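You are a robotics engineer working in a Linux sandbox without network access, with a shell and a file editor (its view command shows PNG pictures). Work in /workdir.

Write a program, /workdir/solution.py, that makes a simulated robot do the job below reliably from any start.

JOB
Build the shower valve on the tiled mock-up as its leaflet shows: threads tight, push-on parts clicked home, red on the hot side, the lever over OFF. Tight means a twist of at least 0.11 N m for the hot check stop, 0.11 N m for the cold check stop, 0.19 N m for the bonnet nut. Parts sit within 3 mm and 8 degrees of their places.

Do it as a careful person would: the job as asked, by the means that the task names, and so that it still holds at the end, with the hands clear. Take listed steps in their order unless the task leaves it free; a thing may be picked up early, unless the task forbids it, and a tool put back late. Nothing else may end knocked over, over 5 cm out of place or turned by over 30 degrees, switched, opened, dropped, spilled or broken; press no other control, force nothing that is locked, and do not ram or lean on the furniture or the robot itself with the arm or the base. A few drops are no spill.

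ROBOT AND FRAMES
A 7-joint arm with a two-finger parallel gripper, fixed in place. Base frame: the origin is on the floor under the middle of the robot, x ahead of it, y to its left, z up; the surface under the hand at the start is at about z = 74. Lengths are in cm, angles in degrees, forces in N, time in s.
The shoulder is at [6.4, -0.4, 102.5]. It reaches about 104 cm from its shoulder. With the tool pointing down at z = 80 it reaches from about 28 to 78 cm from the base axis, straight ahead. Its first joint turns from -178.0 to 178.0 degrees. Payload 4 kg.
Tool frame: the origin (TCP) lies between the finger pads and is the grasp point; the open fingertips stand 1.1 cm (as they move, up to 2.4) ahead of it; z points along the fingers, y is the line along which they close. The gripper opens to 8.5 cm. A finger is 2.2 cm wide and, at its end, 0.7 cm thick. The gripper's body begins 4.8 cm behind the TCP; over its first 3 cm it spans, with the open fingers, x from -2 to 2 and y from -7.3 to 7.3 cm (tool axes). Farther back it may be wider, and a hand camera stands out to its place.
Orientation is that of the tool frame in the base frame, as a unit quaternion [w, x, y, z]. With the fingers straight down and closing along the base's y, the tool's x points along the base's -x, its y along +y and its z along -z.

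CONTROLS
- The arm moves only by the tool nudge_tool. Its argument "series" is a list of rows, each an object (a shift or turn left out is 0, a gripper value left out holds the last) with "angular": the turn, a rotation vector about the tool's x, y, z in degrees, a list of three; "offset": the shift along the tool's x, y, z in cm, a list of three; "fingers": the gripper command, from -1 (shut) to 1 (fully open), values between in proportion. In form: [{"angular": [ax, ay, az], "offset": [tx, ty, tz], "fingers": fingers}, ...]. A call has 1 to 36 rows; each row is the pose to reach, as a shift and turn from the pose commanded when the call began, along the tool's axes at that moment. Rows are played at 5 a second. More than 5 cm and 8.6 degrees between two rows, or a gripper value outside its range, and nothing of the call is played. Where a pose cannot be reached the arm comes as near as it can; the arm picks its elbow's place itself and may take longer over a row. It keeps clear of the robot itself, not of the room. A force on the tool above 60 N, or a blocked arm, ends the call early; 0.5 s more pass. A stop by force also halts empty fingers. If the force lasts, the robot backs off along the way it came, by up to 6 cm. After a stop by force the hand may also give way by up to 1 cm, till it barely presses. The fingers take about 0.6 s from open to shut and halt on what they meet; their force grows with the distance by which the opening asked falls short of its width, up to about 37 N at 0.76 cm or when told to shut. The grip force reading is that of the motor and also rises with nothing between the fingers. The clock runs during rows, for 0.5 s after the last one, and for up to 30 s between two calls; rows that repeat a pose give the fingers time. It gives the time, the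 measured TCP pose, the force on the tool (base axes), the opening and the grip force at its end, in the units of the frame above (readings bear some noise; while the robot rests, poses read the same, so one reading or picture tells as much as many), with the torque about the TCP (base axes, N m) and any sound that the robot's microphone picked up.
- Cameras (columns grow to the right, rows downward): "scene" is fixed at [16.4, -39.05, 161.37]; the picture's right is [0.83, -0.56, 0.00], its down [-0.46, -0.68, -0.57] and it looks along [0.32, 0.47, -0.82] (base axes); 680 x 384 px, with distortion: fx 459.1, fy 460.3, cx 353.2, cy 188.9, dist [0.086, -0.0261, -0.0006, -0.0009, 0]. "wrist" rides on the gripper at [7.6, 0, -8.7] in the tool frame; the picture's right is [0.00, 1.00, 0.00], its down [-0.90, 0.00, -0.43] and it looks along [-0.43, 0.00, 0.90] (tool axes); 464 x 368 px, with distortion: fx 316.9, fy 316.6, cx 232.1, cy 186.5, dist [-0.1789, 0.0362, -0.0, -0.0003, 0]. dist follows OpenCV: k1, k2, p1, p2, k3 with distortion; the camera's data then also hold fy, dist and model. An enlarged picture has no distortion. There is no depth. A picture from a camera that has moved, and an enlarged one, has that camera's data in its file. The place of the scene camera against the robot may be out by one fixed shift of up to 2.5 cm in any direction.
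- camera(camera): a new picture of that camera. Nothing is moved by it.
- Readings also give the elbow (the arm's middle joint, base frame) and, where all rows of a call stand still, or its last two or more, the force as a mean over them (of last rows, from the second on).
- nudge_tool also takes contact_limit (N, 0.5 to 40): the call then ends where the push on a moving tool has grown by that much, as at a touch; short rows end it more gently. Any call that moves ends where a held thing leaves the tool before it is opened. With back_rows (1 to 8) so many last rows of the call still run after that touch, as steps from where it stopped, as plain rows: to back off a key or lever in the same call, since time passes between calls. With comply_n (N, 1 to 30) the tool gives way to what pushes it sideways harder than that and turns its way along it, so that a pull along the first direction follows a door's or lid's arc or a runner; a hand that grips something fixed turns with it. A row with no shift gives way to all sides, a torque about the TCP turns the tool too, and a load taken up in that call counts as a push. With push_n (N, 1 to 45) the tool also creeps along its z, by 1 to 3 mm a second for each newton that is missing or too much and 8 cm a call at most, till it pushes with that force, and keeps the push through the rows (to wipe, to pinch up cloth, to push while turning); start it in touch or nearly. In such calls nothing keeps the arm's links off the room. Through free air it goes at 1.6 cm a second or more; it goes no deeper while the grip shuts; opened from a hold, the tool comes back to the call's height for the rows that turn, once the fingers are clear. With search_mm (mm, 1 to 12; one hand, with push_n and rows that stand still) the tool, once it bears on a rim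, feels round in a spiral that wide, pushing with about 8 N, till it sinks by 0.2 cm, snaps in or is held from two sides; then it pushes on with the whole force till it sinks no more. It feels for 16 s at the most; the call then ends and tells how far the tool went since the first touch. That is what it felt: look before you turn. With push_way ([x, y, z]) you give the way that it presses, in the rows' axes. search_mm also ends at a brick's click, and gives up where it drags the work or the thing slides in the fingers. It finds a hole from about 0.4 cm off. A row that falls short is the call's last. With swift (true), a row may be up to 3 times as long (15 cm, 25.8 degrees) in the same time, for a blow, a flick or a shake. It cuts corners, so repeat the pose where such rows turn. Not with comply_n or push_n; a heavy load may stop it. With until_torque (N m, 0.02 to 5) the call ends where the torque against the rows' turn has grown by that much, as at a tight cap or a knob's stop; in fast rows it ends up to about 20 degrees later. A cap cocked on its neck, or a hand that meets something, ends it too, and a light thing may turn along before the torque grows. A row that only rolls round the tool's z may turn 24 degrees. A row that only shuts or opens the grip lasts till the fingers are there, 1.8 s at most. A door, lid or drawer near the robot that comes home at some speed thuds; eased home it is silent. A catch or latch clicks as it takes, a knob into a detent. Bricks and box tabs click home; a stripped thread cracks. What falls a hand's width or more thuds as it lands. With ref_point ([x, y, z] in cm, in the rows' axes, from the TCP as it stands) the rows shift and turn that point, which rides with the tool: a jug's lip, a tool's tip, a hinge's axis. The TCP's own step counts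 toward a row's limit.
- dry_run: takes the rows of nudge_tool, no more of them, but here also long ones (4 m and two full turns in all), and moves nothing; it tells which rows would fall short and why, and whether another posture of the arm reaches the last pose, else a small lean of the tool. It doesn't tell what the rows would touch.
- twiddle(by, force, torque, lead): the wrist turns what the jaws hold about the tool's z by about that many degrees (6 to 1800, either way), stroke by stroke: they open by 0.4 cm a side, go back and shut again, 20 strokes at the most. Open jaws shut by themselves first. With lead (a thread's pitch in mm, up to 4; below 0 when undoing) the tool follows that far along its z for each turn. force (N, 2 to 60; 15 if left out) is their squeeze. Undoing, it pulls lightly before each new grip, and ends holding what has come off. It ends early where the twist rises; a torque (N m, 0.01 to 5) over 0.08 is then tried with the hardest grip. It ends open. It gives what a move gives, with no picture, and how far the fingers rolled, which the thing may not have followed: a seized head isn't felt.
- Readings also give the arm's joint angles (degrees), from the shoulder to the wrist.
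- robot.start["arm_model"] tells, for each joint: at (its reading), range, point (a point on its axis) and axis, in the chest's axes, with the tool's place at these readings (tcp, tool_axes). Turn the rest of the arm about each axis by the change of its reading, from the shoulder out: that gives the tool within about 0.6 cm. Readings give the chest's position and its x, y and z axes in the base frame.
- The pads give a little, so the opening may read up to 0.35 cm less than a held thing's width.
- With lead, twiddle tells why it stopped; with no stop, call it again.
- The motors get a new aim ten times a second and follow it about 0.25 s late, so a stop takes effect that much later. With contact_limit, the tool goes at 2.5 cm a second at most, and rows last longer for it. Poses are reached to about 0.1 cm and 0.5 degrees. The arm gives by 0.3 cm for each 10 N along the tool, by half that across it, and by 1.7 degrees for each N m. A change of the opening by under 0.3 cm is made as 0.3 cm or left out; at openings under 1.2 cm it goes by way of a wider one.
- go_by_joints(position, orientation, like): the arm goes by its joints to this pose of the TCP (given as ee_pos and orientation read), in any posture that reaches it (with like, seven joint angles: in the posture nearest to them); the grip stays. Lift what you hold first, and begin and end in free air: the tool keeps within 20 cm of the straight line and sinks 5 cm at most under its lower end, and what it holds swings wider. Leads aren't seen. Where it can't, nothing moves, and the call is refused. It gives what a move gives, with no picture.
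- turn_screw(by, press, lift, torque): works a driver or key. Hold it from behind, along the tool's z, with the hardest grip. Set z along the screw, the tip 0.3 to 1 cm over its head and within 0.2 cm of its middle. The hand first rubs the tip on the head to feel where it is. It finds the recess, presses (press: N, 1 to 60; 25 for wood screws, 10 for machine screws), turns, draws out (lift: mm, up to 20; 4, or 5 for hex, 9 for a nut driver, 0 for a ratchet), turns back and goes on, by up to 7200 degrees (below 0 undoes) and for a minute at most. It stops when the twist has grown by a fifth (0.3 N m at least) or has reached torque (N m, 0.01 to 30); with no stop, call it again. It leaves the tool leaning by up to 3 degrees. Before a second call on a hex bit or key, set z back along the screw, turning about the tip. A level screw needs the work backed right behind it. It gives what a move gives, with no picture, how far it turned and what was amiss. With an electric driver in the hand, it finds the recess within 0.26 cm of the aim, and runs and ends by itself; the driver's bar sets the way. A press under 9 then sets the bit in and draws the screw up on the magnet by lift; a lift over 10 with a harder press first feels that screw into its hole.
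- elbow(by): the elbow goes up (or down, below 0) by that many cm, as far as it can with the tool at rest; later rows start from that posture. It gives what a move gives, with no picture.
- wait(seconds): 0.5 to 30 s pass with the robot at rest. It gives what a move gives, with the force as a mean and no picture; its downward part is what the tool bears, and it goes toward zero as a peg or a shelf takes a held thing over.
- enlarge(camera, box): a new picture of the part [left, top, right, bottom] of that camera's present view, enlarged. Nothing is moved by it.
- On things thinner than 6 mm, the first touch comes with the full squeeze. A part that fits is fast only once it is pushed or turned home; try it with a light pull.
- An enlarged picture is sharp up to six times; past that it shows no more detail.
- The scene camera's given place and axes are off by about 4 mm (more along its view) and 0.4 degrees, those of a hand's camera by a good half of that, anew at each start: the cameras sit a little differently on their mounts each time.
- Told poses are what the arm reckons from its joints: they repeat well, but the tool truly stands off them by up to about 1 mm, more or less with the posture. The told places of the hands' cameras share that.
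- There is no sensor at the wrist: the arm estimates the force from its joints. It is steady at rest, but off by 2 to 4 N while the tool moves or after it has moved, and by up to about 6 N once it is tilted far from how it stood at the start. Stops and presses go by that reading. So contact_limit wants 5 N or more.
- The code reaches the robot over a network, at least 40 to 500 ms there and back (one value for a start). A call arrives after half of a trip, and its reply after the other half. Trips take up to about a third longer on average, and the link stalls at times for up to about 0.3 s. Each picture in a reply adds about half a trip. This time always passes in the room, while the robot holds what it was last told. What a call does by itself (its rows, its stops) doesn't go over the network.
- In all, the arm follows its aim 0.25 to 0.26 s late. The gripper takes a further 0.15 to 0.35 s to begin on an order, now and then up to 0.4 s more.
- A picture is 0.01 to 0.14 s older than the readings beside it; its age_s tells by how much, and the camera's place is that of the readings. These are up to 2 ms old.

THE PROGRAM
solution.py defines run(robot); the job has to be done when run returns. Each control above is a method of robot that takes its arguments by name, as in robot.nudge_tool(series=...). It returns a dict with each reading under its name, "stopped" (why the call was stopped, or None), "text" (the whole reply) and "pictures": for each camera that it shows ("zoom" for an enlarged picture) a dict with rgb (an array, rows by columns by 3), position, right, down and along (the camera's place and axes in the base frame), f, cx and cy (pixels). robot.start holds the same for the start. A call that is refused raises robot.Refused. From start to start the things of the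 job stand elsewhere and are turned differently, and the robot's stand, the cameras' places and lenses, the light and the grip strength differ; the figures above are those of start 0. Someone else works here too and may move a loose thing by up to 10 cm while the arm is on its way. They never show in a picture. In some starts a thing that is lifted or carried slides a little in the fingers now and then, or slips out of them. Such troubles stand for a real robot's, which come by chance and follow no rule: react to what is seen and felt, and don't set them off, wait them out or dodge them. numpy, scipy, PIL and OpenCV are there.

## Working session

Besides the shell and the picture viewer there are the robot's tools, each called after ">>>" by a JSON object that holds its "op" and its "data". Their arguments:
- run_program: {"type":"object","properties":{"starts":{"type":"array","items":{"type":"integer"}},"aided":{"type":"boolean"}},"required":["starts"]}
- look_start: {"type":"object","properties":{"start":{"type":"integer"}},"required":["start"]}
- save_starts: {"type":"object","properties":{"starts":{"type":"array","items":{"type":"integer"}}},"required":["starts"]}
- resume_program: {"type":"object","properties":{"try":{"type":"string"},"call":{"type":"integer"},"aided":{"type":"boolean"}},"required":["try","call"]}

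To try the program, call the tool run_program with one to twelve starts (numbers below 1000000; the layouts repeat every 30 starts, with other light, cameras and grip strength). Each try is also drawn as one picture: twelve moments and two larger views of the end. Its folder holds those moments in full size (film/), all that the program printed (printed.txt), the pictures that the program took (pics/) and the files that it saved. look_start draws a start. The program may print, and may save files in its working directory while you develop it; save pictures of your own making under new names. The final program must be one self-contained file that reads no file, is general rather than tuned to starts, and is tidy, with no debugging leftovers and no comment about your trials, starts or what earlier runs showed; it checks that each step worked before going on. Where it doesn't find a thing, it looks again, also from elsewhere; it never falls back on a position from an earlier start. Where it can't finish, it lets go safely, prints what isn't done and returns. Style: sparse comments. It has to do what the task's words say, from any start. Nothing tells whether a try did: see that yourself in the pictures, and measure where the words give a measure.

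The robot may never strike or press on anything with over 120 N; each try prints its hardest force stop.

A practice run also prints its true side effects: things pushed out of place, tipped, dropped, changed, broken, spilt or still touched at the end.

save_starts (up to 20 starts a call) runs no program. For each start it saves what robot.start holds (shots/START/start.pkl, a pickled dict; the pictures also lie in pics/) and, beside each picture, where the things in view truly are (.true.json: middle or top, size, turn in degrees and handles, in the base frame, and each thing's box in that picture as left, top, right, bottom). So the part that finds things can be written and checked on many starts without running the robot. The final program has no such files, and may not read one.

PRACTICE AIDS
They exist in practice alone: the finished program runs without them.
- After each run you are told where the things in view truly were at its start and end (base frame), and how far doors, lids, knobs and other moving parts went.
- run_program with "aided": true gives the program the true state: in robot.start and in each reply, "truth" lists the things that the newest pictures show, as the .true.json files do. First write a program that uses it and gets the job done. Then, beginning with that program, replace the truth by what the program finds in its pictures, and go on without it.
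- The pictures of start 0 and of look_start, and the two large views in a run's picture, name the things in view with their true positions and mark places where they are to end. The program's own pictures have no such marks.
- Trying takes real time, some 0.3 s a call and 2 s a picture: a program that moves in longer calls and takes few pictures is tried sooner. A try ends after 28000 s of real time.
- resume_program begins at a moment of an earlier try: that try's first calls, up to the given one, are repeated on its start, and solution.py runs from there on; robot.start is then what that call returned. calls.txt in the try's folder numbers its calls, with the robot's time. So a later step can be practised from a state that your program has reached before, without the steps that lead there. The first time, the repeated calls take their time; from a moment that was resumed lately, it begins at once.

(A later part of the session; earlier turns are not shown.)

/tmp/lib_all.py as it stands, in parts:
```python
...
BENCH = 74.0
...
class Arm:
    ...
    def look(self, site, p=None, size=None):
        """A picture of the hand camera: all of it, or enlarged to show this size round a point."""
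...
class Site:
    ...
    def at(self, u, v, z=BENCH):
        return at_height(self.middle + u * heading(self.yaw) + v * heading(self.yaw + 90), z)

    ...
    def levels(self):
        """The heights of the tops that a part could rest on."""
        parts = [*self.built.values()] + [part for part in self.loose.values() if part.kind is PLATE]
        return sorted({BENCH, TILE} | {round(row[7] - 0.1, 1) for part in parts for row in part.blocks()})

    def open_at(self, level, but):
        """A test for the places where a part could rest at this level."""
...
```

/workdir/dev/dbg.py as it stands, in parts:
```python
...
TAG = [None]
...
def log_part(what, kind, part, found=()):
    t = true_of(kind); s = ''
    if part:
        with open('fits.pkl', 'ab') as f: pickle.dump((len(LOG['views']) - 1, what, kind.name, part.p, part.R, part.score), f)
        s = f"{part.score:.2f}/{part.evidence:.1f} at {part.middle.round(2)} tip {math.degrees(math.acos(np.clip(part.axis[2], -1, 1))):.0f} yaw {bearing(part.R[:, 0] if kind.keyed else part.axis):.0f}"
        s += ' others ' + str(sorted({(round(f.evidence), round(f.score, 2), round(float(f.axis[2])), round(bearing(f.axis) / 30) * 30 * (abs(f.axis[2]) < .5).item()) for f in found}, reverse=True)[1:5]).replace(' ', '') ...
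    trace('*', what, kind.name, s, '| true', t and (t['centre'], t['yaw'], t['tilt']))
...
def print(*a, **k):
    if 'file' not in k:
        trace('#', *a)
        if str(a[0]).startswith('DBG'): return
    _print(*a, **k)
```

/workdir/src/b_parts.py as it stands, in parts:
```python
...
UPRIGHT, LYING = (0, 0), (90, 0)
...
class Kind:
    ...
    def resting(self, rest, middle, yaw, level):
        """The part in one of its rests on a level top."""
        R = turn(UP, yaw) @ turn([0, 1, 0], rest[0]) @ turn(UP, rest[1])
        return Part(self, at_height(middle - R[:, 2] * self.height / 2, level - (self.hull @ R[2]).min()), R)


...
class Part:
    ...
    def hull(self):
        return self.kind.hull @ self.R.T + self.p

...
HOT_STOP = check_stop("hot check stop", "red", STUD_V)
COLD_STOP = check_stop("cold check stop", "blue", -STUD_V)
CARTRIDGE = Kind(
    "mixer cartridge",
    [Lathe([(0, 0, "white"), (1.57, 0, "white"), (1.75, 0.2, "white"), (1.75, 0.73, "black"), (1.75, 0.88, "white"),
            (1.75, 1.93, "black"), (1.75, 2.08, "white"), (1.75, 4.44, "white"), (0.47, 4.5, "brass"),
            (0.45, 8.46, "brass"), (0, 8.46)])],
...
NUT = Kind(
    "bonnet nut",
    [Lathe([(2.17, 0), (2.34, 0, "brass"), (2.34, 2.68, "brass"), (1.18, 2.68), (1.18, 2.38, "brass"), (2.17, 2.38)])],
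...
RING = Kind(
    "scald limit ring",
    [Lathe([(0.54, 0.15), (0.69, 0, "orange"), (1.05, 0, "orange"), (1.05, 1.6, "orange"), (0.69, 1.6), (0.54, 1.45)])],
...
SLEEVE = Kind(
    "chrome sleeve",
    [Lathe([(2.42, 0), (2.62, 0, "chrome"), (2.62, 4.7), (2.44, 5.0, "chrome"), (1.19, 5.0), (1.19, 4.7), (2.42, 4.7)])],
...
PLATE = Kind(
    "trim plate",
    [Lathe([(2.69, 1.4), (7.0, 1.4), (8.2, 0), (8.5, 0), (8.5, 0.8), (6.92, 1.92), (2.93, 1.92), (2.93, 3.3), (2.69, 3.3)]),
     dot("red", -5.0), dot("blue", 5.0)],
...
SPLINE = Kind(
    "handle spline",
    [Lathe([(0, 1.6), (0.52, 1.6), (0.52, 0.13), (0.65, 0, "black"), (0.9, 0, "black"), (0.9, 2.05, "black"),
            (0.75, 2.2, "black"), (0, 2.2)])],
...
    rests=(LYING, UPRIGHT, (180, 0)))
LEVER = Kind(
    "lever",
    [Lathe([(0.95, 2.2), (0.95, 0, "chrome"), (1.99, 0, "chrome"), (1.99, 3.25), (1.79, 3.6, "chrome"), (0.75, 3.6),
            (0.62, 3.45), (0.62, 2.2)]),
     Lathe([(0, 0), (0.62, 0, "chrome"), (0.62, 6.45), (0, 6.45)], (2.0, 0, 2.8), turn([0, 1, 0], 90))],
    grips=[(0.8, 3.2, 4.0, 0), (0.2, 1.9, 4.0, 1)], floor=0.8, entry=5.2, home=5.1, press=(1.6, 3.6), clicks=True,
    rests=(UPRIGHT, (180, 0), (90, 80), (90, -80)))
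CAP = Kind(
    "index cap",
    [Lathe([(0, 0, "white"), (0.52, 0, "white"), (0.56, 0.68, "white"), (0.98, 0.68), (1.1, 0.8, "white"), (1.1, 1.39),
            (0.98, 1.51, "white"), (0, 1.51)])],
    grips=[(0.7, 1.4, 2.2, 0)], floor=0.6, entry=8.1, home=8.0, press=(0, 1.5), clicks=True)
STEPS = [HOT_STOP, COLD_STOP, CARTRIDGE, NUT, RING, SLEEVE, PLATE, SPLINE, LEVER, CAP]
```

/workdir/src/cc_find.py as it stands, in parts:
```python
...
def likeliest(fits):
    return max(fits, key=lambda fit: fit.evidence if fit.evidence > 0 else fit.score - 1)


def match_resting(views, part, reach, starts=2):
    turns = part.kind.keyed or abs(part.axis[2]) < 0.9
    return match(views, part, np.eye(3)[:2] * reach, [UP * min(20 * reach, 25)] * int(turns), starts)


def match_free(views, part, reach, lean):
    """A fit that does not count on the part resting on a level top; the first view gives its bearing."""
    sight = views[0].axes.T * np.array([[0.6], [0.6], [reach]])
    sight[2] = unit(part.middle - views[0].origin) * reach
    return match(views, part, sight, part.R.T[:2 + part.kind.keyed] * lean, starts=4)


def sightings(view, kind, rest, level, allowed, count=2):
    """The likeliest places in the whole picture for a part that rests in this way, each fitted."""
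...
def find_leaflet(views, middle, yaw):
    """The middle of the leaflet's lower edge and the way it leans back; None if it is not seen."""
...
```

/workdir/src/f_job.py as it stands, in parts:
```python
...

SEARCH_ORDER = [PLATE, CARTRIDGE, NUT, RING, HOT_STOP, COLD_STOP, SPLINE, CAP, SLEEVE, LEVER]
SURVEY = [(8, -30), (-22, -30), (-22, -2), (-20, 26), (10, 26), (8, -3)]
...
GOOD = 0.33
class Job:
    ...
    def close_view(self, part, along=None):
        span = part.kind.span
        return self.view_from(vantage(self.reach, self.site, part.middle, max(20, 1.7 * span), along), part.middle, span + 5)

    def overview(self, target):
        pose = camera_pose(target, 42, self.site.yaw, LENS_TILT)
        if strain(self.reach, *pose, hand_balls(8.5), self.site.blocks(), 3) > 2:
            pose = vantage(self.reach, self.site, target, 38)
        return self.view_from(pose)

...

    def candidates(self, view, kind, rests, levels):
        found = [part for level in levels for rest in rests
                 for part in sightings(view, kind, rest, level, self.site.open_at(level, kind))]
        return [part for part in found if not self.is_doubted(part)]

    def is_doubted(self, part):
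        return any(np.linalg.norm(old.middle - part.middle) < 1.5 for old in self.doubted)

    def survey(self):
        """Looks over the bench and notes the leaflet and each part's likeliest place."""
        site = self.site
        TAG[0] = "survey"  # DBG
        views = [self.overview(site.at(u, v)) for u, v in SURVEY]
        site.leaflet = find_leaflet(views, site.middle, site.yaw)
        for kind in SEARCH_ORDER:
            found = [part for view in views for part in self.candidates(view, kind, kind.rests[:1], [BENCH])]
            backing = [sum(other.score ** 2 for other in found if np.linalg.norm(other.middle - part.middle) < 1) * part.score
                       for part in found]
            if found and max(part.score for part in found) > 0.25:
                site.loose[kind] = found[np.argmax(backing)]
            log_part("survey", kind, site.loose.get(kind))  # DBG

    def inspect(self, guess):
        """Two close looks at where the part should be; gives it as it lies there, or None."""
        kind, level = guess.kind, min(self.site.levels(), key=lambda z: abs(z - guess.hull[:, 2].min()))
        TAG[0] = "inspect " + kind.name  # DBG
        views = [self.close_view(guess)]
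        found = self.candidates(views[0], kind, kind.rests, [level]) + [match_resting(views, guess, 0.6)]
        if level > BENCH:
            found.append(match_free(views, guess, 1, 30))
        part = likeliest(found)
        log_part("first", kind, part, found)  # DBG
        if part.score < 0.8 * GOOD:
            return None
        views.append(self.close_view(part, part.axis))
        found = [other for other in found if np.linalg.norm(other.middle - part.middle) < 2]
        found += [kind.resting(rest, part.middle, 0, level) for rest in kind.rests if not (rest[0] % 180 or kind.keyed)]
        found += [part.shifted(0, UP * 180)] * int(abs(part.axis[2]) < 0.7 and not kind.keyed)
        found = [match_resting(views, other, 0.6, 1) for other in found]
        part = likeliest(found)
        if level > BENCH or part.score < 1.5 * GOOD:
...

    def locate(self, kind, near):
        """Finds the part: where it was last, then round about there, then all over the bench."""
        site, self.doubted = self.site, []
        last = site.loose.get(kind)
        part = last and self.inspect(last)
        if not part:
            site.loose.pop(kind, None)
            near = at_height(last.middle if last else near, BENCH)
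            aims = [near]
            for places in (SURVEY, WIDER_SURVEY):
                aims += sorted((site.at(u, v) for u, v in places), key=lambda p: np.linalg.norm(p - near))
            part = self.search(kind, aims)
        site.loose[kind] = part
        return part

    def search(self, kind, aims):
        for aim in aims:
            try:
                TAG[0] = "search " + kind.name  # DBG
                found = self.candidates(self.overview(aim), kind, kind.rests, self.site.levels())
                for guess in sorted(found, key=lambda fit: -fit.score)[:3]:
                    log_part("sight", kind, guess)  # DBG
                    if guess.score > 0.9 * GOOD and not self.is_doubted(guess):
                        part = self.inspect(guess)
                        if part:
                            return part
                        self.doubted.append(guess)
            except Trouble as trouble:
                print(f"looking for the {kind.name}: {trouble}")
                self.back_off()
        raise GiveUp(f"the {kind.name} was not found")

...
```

```bash
cd /workdir && python3 - <<'E'
s = open('src/b_parts.py').read()
s = s.replace("floor=0.8, entry=5.2, home=5.1, press=(1.6, 3.6)", "floor=0.8, entry=5.15, home=5.0, press=(1.6, 3.6)")
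s = s.replace("grips=[(0.7, 1.4, 2.2, 0)], floor=0.6, entry=8.1, home=8.0", "grips=[(0.7, 1.4, 2.2, 0)], floor=0.8, entry=8.05, home=7.9")
open('src/b_parts.py', 'w').write(s)
s = open('src/f_job.py').read()
s = s.replace("SEARCH_ORDER = [PLATE, CARTRIDGE, NUT, RING, HOT_STOP, COLD_STOP, SPLINE, CAP, SLEEVE, LEVER]", "SEARCH_ORDER = [PLATE, CARTRIDGE, NUT, RING, HOT_STOP, COLD_STOP, CAP, LEVER, SLEEVE, SPLINE]")
a = s.index("    def candidates("); b = s.index("    def locate(")
s = s[:a] + '''    def candidates(self, view, kind, rests, levels):
        found = [part for level in levels for rest in rests
                 for part in sightings(view, kind, rest, level, self.site.open_at(level, kind))]
        return [part for part in found if not self.ruled_out(part)]

    def ruled_out(self, part):
        others = [other for other in self.site.loose.values() if other.kind not in (part.kind, PLATE)]
        return any(np.linalg.norm(other.middle - part.middle) < 1.6 for other in others + self.doubted)

    def survey(self):
        """Looks over the bench for the leaflet and the parts, and closer at those that are not plain to see."""
        site, unsure = self.site, []
        TAG[0] = "survey"  # DBG
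        views = [self.overview(site.at(u, v)) for u, v in SURVEY]
        site.leaflet = find_leaflet(views, site.middle, site.yaw)

        def best_place(kind):
            found = [part for view in views for part in self.candidates(view, kind, kind.rests[:1], [BENCH])]
            return max(found, default=None, key=lambda part: part.score * sum(
                other.score ** 2 for other in found if np.linalg.norm(other.middle - part.middle) < 1))

        for kind in SEARCH_ORDER:
            part = best_place(kind)
            log_part("survey", kind, part)  # DBG
            if part and (part.score > 1.5 * GOOD or part.evidence > 12):
                site.loose[kind] = part
            else:
                unsure.append(kind)
        site.loose.update((kind, part) for kind in unsure if (part := best_place(kind)))
        for kind in unsure:
            try:
                self.locate(kind, site.middle)
            except (GiveUp, Trouble) as trouble:
                print(f"survey: {trouble}")

    def inspect(self, guess):
        """Two close looks at where the part should be; gives it as it lies there, or None."""
        kind, level = guess.kind, min(self.site.levels(), key=lambda z: abs(z - guess.hull[:, 2].min()))
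        TAG[0] = "inspect " + kind.name  # DBG
        views = [self.close_view(guess)]
        found = self.candidates(views[0], kind, kind.rests, [level]) + [match_resting(views, guess, 0.6)]
        if level > BENCH:
            found.append(match_free(views, guess, 1, 30))
        part = likeliest(found)
        log_part("first", kind, part, found)  # DBG
        if part.score < 0.8 * GOOD:
            return None
        if kind.span < 8:
            rests = [(rest, yaw) for rest in kind.rests for yaw in (range(0, 360, 45) if rest == LYING else [0])]
            found += [match_resting(views, kind.resting(rest, part.middle, yaw, level), 1.0, 1) for rest, yaw in rests]
            part = likeliest(found)
        views.append(self.close_view(part, part.axis))
        found = [other for other in found if np.linalg.norm(other.middle - part.middle) < 2 and other.score > 0.4 * part.score]
        found = [match_resting(views, other, 0.6, 1) for other in distinct(found)]
        part = likeliest(found)
        if level > BENCH or part.score < 1.5 * GOOD:
            leaning = likeliest(match_free(views, other, 2.5, 30) for other in distinct(found)[:3])
            found.append(leaning)  # DBG
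            if leaning.evidence > 1.15 * part.evidence + 2 and np.abs(leaning.hull - part.hull)[:, 2].max() > 0.4:
                part = leaning
        log_part("inspect", kind, part, found)  # DBG
        return part if part.score > GOOD else None

''' + s[b:]
s = s.replace('''                for guess in sorted(found, key=lambda fit: -fit.score)[:3]:
                    log_part("sight", kind, guess)  # DBG
                    if guess.score > 0.9 * GOOD and not self.is_doubted(guess):
                        part = self.inspect(guess)
                        if part:
                            return part
                        self.doubted.append(guess)
''', '''                TAG[0] = "zoom " + kind.name  # DBG
                found = [match_resting([self.arm.look(self.site, guess.middle, kind.span + 5)], guess, 0.6)
                         for guess in distinct(found)[:4] if guess.score > 0.7 * GOOD]
                for guess in distinct(found):
                    log_part("sight", kind, guess)  # DBG
                    if guess.score > 0.9 * GOOD and not self.ruled_out(guess):
                        part = self.inspect(guess)
                        if part:
                            return part
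                        self.doubted.append(guess)
''')
open('src/f_job.py', 'w').write(s)
s = open('src/cc_find.py').read()
s = s.replace('''def match_resting(views''', '''def distinct(fits):
    """The fits that differ from all better ones, the best first."""
    kept = []
    for fit in sorted(fits, key=lambda fit: -fit.score):
        if all(np.linalg.norm(fit.middle - other.middle) > 0.5 or fit.axis @ other.axis < 0.97 for other in kept):
            kept.append(fit)
    return kept


def match_resting(views''')
open('src/cc_find.py', 'w').write(s)
E
cat dev/p1.py; cat dev/p2.py
```

```text
import sys, time, json; sys.path.insert(0,'/workdir/dev')
from tr import *
L = load_src()
np.set_printoptions(precision=1, suppress=True, linewidth=200)
def describe(reach, site, part):
    k = part.kind
    L.vantage(reach, site, part.middle, max(20, 1.7 * k.span), part.axis if abs(part.axis[2]) < .5 else None)
    g, rest = L.plan_move(reach, site, part)
    c, goal = L.setting(reach, site, g.held, g.width, rest)
    p2, R2 = L.hand_for(g.held, goal); a = L.hand_angles(g.R)
    return f"{k.name.split()[-1]} r{reach.radius(g.p):.0f} w{g.width}+{g.opening - g.width:.1f} t{a[1]:.0f}b{a[2]:.0f}>{L.hand_angles(R2)[1]:.0f}" + (f' STAGE{rest[0]}' if rest else '') + f' c{c:.1f}', c, rest
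if __name__ == '__main__':
  for r in sorted(glob.glob('runs/011_*') + glob.glob('runs/012_*'))[int(sys.argv[1])::int(sys.argv[2])]:
    views, truth, mid, yaw = load_run(L, r); s = r.split('start')[1]
    reach = L.Reach(pickle.load(open(f'shots/{s}/start.pkl', 'rb')))
    site = L.Site(mid, yaw); site.leaflet = L.find_leaflet([v for v in views if v.tag == 'survey'], mid, yaw)
    site.loose = {p.kind: p for p in truth.values()}
    out = []; t0 = time.time()
    for k in L.STEPS:
        part = site.loose.get(k)
        if part:
            try:
                txt, c, rest = describe(reach, site, part)
                if k in (L.CARTRIDGE, L.SPLINE, L.LEVER) or c > 2.5 or rest: out.append(txt)
            except L.Trouble as e: out.append(f'{k.name} FAIL {e} {(part.middle - mid) @ L.turn(L.UP, yaw)} r{reach.radius(part.middle):.0f}')
            del site.loose[k]
        site.built[k] = site.seat(k, k.home)
    print(s, '; '.join(out), round(time.time() - t0))
import sys; sys.path.insert(0,'/workdir/dev')
from tr import *
L = load_src(); st = pickle.load(open('shots/0/start.pkl', 'rb')); reach = L.Reach(st)
print(st['arm_model']['range'], reach.hand)
for r, z, ts in ((42, 76, (20, 35, 50)), (58, 76, (20, 35, 50)), (72, 76, (20, 35, 50)), (56, 87, (40, 60, 75, 90))):
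    for t in ts:
        print(r, z, t, *[str(reach.joints(np.array([6.4 + r, 0, z]), L.hand_axes(b, t))[[3, 4, 5, 6]].round().astype(int).tolist()).replace(' ', '').ljust(20) for b in (0, 30, 60, 90, 120, 150, 179)])
```

```bash
cd /workdir && ls && wc -l src/*.py dev/*.py && cat build.sh && cat src/a_geom.py src/b_parts.py
```

```text
build.sh
dev
mont.py
pics
runs
shots
solution.py
src
start0
   118 src/a_geom.py
   227 src/b_parts.py
   161 src/c_view.py
   203 src/cc_find.py
   256 src/d_arm.py
   212 src/e_site.py
   434 src/f_job.py
    29 dev/c1.py
    47 dev/c2.py
    14 dev/c3.py
    24 dev/data.py
    52 dev/dbg.py
    17 dev/e1.py
    27 dev/e2.py
    22 dev/e3.py
    26 dev/e4.py
    19 dev/e5.py
    32 dev/e6.py
    30 dev/e7.py
     9 dev/f2.py
    70 dev/fitdims.py
    15 dev/g1.py
    13 dev/g2.py
    24 dev/g3.py
   118 dev/lib0.py
    18 dev/off.py
     1 dev/old.py
    28 dev/p1.py
     7 dev/p2.py
    23 dev/sv.py
    31 dev/t1.py
    61 dev/t2.py
    16 dev/t3.py
    34 dev/t4.py
    28 dev/tr.py
    11 dev/v1.py
     8 dev/v10.py
    15 dev/v11.py
     9 dev/v12.py
     9 dev/v2.py
    26 dev/v3.py
    18 dev/v4.py
    11 dev/v5.py
    41 dev/v6.py
    34 dev/v7.py
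     9 dev/v8.py
    22 dev/v9.py
  2659 total
#!/bin/bash
cd /workdir; cat src/*.py dev/dbg.py "$@" > solution.py
"""Builds the shower valve on the tiled mock-up. Lengths in cm, angles in degrees."""
import itertools
import math
from dataclasses import dataclass, replace

import cv2
import numpy as np
from scipy import ndimage
from scipy.optimize import least_squares
from scipy.spatial.transform import Rotation
from scipy.stats import qmc

UP = np.array([0.0, 0.0, 1.0])
BENCH = 74.0
TILE = BENCH + 5.8
TILE_HALF, SLOT_U, SLOT_V, STUD_V, LABEL_V = 11.0, 3.2, 7.2, 5.5, 9.3
LEAFLET_HALF, LEAFLET_RUN, LEAFLET_RISE = 21.0, 18.6, 26.5
LENS = np.array([7.56, 0.0, -8.75])
LENS_AXES = np.array([[0, 1, 0], [-0.9026, 0, -0.4305], [-0.4305, 0, 0.9026]]).T
LENS_TILT = 25.5


class Trouble(Exception):
    """A step did not work; it may be tried again."""


class Dropped(Trouble):
    """The held part left the fingers."""


class GiveUp(Exception):
    """The job cannot go on."""


# ---------------------------------------------------------------- geometry

def unit(v):
    v = np.asarray(v, float)
    return v / np.maximum(np.linalg.norm(v, axis=-1, keepdims=True), 1e-9)


def wrap(angle):
    return (angle + 180.0) % 360.0 - 180.0


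def heading(angle):
    return np.array([math.cos(math.radians(angle)), math.sin(math.radians(angle)), 0.0])


def bearing(v):
    return math.degrees(math.atan2(v[1], v[0]))


def turn(axis, angle):
    return cv2.Rodrigues(np.asarray(axis, float) * math.radians(angle))[0]


def rotvec(R):
    return Rotation.from_matrix(R).as_rotvec(degrees=True)


def at_height(p, z):
    return np.array([p[0], p[1], z], float)


def hand_axes(yaw, tilt=0.0, bank=0.0):
    """Fingers down; the camera stands toward yaw, the fingers lean that way by tilt and the jaws slope by bank."""
    return np.column_stack([heading(yaw), heading(yaw - 90), -UP]) @ turn([1, 0, 0], bank) @ turn([0, 1, 0], tilt)


def hand_angles(R):
    yaw = bearing(R[:, 1]) + 90
    return yaw, math.degrees(math.atan2(R[:, 2] @ heading(yaw), R[:, 0] @ heading(yaw))), -math.degrees(math.asin(R[2, 1]))


def fingertip(width):
    """How far the fingertips stand ahead of the TCP at this opening."""
    return 1.1 + 0.925 * (math.sqrt(5.715 ** 2 - (width / 2 - 0.49) ** 2) - 4.304)


def angle_about(axis, a, b):
    return math.degrees(math.atan2(np.cross(a, b) @ axis, a @ b))


class Reach:
    """The arm's postures with the elbow straight up."""

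    def __init__(self, start):
        model = start["arm_model"]
        points = np.array(model["point"]) @ np.array(start["chest axes"]) + start["chest position"]
        self.shoulder = at_height(points[0], points[1][2])
        self.upper, self.fore = np.linalg.norm(points[3] - points[1]), np.linalg.norm(points[5] - points[3])
        self.hand = np.linalg.norm(np.subtract(model["tcp"], model["point"][5]))
        self.longest = self.upper + self.fore - 0.8

    def azimuth(self, p):
        return bearing(p - self.shoulder)

    def radius(self, p):
        return math.hypot(*(p - self.shoulder)[:2])

    def joints(self, p, R):
        wrist = p - R[:, 2] * self.hand - self.shoulder
        span = min(max(np.linalg.norm(wrist), 15), self.upper + self.fore - 0.01)
        elbow = math.acos((span ** 2 - self.upper ** 2 - self.fore ** 2) / (2 * self.upper * self.fore))
        lift = math.atan2(math.hypot(*wrist[:2]), wrist[2]) - math.asin(self.fore * math.sin(elbow) / span)
        out, side = heading(bearing(wrist)), heading(bearing(wrist) + 90)
        forearm = math.sin(lift + elbow) * out + math.cos(lift + elbow) * UP
        hinge = unit(np.cross(forearm, R[:, 2]))
        return np.array([bearing(wrist), math.degrees(lift), 0, math.degrees(elbow),
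                         angle_about(-forearm, side, hinge), angle_about(hinge, forearm, R[:, 2]),
                         angle_about(-R[:, 2], hinge, -R[:, 1])])

    def room(self, p, R):
        """About how many degrees are left in the most strained joint; below 0 the pose is out of reach."""
        q = self.joints(p, R)
        spare = self.longest - np.linalg.norm(p - R[:, 2] * self.hand - self.shoulder)
        return min(4 * spare, 2 * q[1] - 10, 138 - q[3], 100 - abs(q[4]), 112 - q[5], q[5] - 12, 168 - abs(q[6]))


# ---------------------------------------------------------------- the parts

class Lathe:
    """A turned body. Its profile runs round its section, outside up, in rows of radius, height and the paint from there on."""

    def __init__(self, profile, p=(0, 0, 0), R=np.eye(3)):
        self.p, self.R = np.array(p, float), R
        self.corners = np.array([row[:2] for row in profile], float)
        self.paints = [row[2] if len(row) > 2 else None for row in profile]
        self.runs = np.roll(self.corners, -1, axis=0) - self.corners
        self.normals = unit(self.runs[:, ::-1] * [1, -1])
        section = np.zeros((500, 1000), np.uint8)
        outlines = [np.int32((self.corners * (side, 1) * 50 + (500, 10)).round()) for side in (1, -1)]
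        for outline in outlines:
            cv2.fillPoly(section, [outline], 1)
        self.section = cv2.erode(section, np.ones((5, 5)))[:, 500:] > 0

    def round(self, rh, angles):
        r, h = np.moveaxis(np.asarray(rh), -1, 0)
        return np.stack(np.broadcast_arrays(r * np.cos(angles), r * np.sin(angles), h), -1) @ self.R.T

    def edges(self, eye):
        """Points on the rims that face the eye and on the outline seen from it, each with its piece of the edge."""
        rows, local = [], (eye - self.p) @ self.R
        for i, corner in enumerate(self.corners):
            if corner[0] > 0:
                angles = np.linspace(0, 2 * np.pi, int(16 + 10 * corner[0] ** 0.7), endpoint=False)
                points = self.round(corner, angles) + self.p
                facing = [(self.round(n, angles) * unit(eye - points)).sum(1) for n in self.normals[[i - 1, i]]]
                pieces = self.round((corner[0] * angles[1], 0), angles + np.pi / 2)
                rows.append(np.hstack([points, pieces])[np.max(facing, axis=0) > 0.04])
        for corner, run, normal in zip(self.corners, self.runs, self.normals):
            lean = (normal @ corner - normal[1] * local[2]) / max(normal[0] * math.hypot(*local[:2]), 1e-6)
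            if run[1] > 0.4 and abs(lean) < 0.95:
                for angle in math.atan2(local[1], local[0]) + math.acos(lean) * np.array([1, -1]):
                    shares = np.linspace(0, 1, int(4 + 2.5 * run[1]))[1:-1, None]
                    points = self.round(corner + shares * run, angle) + self.p
                    rows.append(np.hstack([points, np.broadcast_to(self.round(run / len(shares), angle), points.shape)]))
        return np.vstack(rows)

    def patches(self, eye):
        """Points on the painted faces that the eye looks at, each with its paint's number."""
        rows = [np.zeros((0, 4))]
        for corner, run, normal, paint in zip(self.corners, self.runs, self.normals, self.paints):
            length = np.linalg.norm(run)
            if paint and length > 0.22:
                angles = np.linspace(0, 2 * np.pi, 14, endpoint=False)
                for share in np.linspace(0, 1, int(3 + length))[1:-1] ** (2 if corner[0] == -run[0] else 1):
                    points = self.round(corner + share * run, angles) + self.p
                    facing = (self.round(normal, angles) * unit(eye - points)).sum(1) > 0.4
                    rows.append(np.column_stack([points, np.full(14, list(PAINTS).index(paint))])[facing])
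        return np.vstack(rows)

    def blocks(self, p, R):
        axis = R @ self.R[:, 2]
        flat = math.hypot(*axis[:2])
        for corner, run in zip(self.corners, self.runs):
            if run[1] > 0.35:
                radius, middle = corner[0] + max(run[0], 0), p + R @ self.p + axis * (corner[1] + run[1] / 2)
                top = middle[2] + abs(axis[2]) * (run[1] / 2 + 0.1) + flat * radius
                rounding = abs(axis[2]) * radius
                yield block(middle, bearing(axis), flat * (run[1] / 2 + 0.2), radius - rounding, rounding, top)

    def holds(self, points):
        local = (points - self.p) @ self.R
        rows, columns = local[..., 2] * 50 + 10.5, np.hypot(local[..., 0], local[..., 1]) * 50 + 0.5
        return self.section[np.clip(rows, 0, 499).astype(int), np.minimum(columns, 499).astype(int)]


UPRIGHT, LYING = (0, 0), (90, 0)


@dataclass(eq=False)
class Kind:
    """A part as built in: z is its axis, x its handle or the way to OFF, and the origin lies under its foot."""
    name: str
    bodies: list
    grips: tuple = ()      # from which height to which the jaws may take it, its width there, and the end they may not pass
    floor: float = 0.0     # the fingertips stay this far over its foot when it is set in
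    entry: float = 0.0     # its foot over the tile when it is set in
    home: float = 0.0      # its foot over the tile at the end
    press: tuple = ()      # the opening and the height with which the fingertips bear on it
    torque: float = 0.0    # for threads, in N m
    clicks: bool = False
    side: float = 0.0      # from the valve's middle toward HOT
    rests: tuple = (UPRIGHT, LYING, (180, 0))  # the ways it can lie, as tipped by and spun by; the usual one first

    def __post_init__(self):
        angles = np.linspace(0, 2 * np.pi, 12, endpoint=False)
        self.hull = np.vstack([b.round(c, angles) + b.p for b in self.bodies for c in b.corners if c[0] > 0])
        self.radius, self.height = self.bodies[0].corners.max(0)
        self.keyed = len(self.bodies) > 1
        self.lying = (90, 90) if self.keyed else LYING
        self.span = 2 * np.linalg.norm(self.hull - UP * self.height / 2, axis=1).max()

    def resting(self, rest, middle, yaw, level):
        """The part in one of its rests on a level top."""
        R = turn(UP, yaw) @ turn([0, 1, 0], rest[0]) @ turn(UP, rest[1])
        return Part(self, at_height(middle - R[:, 2] * self.height / 2, level - (self.hull @ R[2]).min()), R)


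@dataclass(eq=False)
class Part:
    kind: Kind
    p: np.ndarray
    R: np.ndarray
    score: float = 0.0     # how well it agreed with the pictures, up to 1
    evidence: float = 0.0  # the same, summed along its edges

    @property
    def axis(self):
        return self.R[:, 2]

    @property
    def middle(self):
        return self.p + self.axis * self.kind.height / 2

    @property
    def hull(self):
        return self.kind.hull @ self.R.T + self.p

    def shifted(self, move, spin):
        R = turn(spin, 1) @ self.R
        return Part(self.kind, self.middle + move - R[:, 2] * self.kind.height / 2, R)

    def squared_to(self, R):
        """A round part spun about its axis so that its y lies along the jaws and its x points away from the hand."""
        if self.kind.keyed:
            return self
        x = R[:, 2] if abs(R[:, 1] @ self.axis) > 0.9 else unit(np.cross(R[:, 1], self.axis))
        x = x if x @ R[:, 2] > -1e-6 else -x
        return Part(self.kind, self.p, np.column_stack([x, np.cross(self.axis, x), self.axis]))

    def out_of(self, p, R):
        """From the axes of a frame to those that the frame is given in."""
        return replace(self, p=p + R @ self.p, R=R @ self.R)

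    def into(self, p, R):
        return self.out_of(-p @ R, R.T)

    def blocks(self, first=0):
        return [row for body in self.kind.bodies[first:] for row in body.blocks(self.p, self.R)]

    def hides(self, points, eye):
        local, steps = (points - self.p) @ self.R, np.arange(0.07, min(self.kind.span + 1, 10), 0.12)
        rays = local[:, None] + steps[:, None] * unit((eye - self.p) @ self.R - local)[:, None]
        return np.any([body.holds(rays).any(1) for body in self.kind.bodies], axis=0)

    def seen_from(self, eye, others=()):
        """Edge points, their pieces of edge, painted points and their paints, less those that it or the others hide."""
        def clear(rows):
            rows = np.vstack(rows)
            points = rows[:, :3] @ self.R.T + self.p
            free = ~np.any([part.hides(points, eye) for part in (self, *others)], axis=0)
            return points[free], rows[free, 3:]

        bodies, local = self.kind.bodies, (eye - self.p) @ self.R
        edges, pieces = clear([body.edges(local) for body in bodies])
        patches, paints = clear([body.patches(local) for body in bodies])
        return edges, pieces @ self.R.T, patches, paints[:, 0].astype(int)


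def check_stop(name, paint, side):
    body = Lathe([(0, 0.9), (0.62, 0.9), (0.62, 0, "brass"), (1.05, 0, "brass"), (1.05, 1.07, paint), (1.06, 1.89, paint),
                  (0.98, 2.01, paint), (0, 2.01)])
    return Kind(name, [body], grips=[(0.6, 1.9, 2.1, 0)], floor=0.5, entry=-0.1, home=-0.6, press=(0, 2.0),
                torque=0.18, side=side)


def dot(paint, y):
    return Lathe([(1.0, 0, paint), (0, 0)], (0, y, 1.95))


# Against the tile, in logarithms: red over green, green over blue, green; then how far each may be off.
PAINTS = {"red": (1.32, 0.19, -0.95, 0.4, 0.3, 0.8), "blue": (-0.26, -0.53, -0.45, 0.3, 0.35, 0.8),
          "orange": (0.88, 0.8, -0.55, 0.2, 0.4, 0.8), "brass": (0.54, 0.92, -0.5, 0.18, 0.4, 0.8),
          "white": (0.22, 0.06, 0.28, 0.13, 0.13, 0.36), "black": (0.25, 0.05, -1.15, 0.22, 0.22, 0.6),
          "chrome": (0.25, 0.15, -0.2, 0.4, 0.4, 1.2)}
VALVE = Kind("valve body", [Lathe([(0, 0), (2.6, 0), (2.6, 1.8), (2.1, 1.8), (2.1, 3.2), (1.8, 3.2), (1.8, 0.2), (0, 0.2)])],
             home=-2.0)
HOT_STOP = check_stop("hot check stop", "red", STUD_V)
COLD_STOP = check_stop("cold check stop", "blue", -STUD_V)
CARTRIDGE = Kind(
    "mixer cartridge",
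    [Lathe([(0, 0, "white"), (1.57, 0, "white"), (1.75, 0.2, "white"), (1.75, 0.73, "black"), (1.75, 0.88, "white"),
            (1.75, 1.93, "black"), (1.75, 2.08, "white"), (1.75, 4.44, "white"), (0.47, 4.5, "brass"),
            (0.45, 8.46, "brass"), (0, 8.46)])],
    grips=[(2.6, 4.4, 3.5, 0), (5.0, 7.2, 0.9, -1)], floor=1.6, entry=0.1, home=-1.8, press=(1.7, 4.5), clicks=True,
    rests=(LYING, UPRIGHT))
NUT = Kind(
    "bonnet nut",
    [Lathe([(2.17, 0), (2.34, 0, "brass"), (2.34, 2.68, "brass"), (1.18, 2.68), (1.18, 2.38, "brass"), (2.17, 2.38)])],
    grips=[(0.6, 2.6, 4.65, 0)], floor=0.6, entry=0.85, home=0.4, press=(2.8, 2.7), torque=0.3)
RING = Kind(
    "scald limit ring",
    [Lathe([(0.54, 0.15), (0.69, 0, "orange"), (1.05, 0, "orange"), (1.05, 1.6, "orange"), (0.69, 1.6), (0.54, 1.45)])],
    grips=[(0.2, 1.5, 2.1, 0)], floor=0.6, entry=2.7, home=2.7, press=(1.3, 1.6), rests=(UPRIGHT, LYING))
SLEEVE = Kind(
    "chrome sleeve",
    [Lathe([(2.42, 0), (2.62, 0, "chrome"), (2.62, 4.7), (2.44, 5.0, "chrome"), (1.19, 5.0), (1.19, 4.7), (2.42, 4.7)])],
    grips=[(2.2, 4.8, 5.2, 0), (0.2, 2.8, 5.2, 0)], floor=2.0, entry=-0.2, home=-0.2, press=(3.0, 5.0))
PLATE = Kind(
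    "trim plate",
    [Lathe([(2.69, 1.4), (7.0, 1.4), (8.2, 0), (8.5, 0), (8.5, 0.8), (6.92, 1.92), (2.93, 1.92), (2.93, 3.3), (2.69, 3.3)]),
     dot("red", -5.0), dot("blue", 5.0)],
    grips=[(2.1, 3.25, 5.85, 0)], floor=2.2, entry=0.0, home=0.0, press=(7.0, 2.0), rests=(UPRIGHT,))
SPLINE = Kind(
    "handle spline",
    [Lathe([(0, 1.6), (0.52, 1.6), (0.52, 0.13), (0.65, 0, "black"), (0.9, 0, "black"), (0.9, 2.05, "black"),
            (0.75, 2.2, "black"), (0, 2.2)])],
    grips=[(0.3, 2.05, 1.8, 0)], floor=0.1, entry=5.2, home=5.1, press=(0, 2.2), clicks=True,
    rests=(LYING, UPRIGHT, (180, 0)))
LEVER = Kind(
    "lever",
    [Lathe([(0.95, 2.2), (0.95, 0, "chrome"), (1.99, 0, "chrome"), (1.99, 3.25), (1.79, 3.6, "chrome"), (0.75, 3.6),
            (0.62, 3.45), (0.62, 2.2)]),
     Lathe([(0, 0), (0.62, 0, "chrome"), (0.62, 6.45), (0, 6.45)], (2.0, 0, 2.8), turn([0, 1, 0], 90))],
    grips=[(0.8, 3.2, 4.0, 0), (0.2, 1.9, 4.0, 1)], floor=0.8, entry=5.15, home=5.0, press=(1.6, 3.6), clicks=True,
    rests=(UPRIGHT, (180, 0), (90, 80), (90, -80)))
CAP = Kind(
    "index cap",
    [Lathe([(0, 0, "white"), (0.52, 0, "white"), (0.56, 0.68, "white"), (0.98, 0.68), (1.1, 0.8, "white"), (1.1, 1.39),
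            (0.98, 1.51, "white"), (0, 1.51)])],
    grips=[(0.7, 1.4, 2.2, 0)], floor=0.8, entry=8.05, home=7.9, press=(0, 1.5), clicks=True)
STEPS = [HOT_STOP, COLD_STOP, CARTRIDGE, NUT, RING, SLEEVE, PLATE, SPLINE, LEVER, CAP]
```

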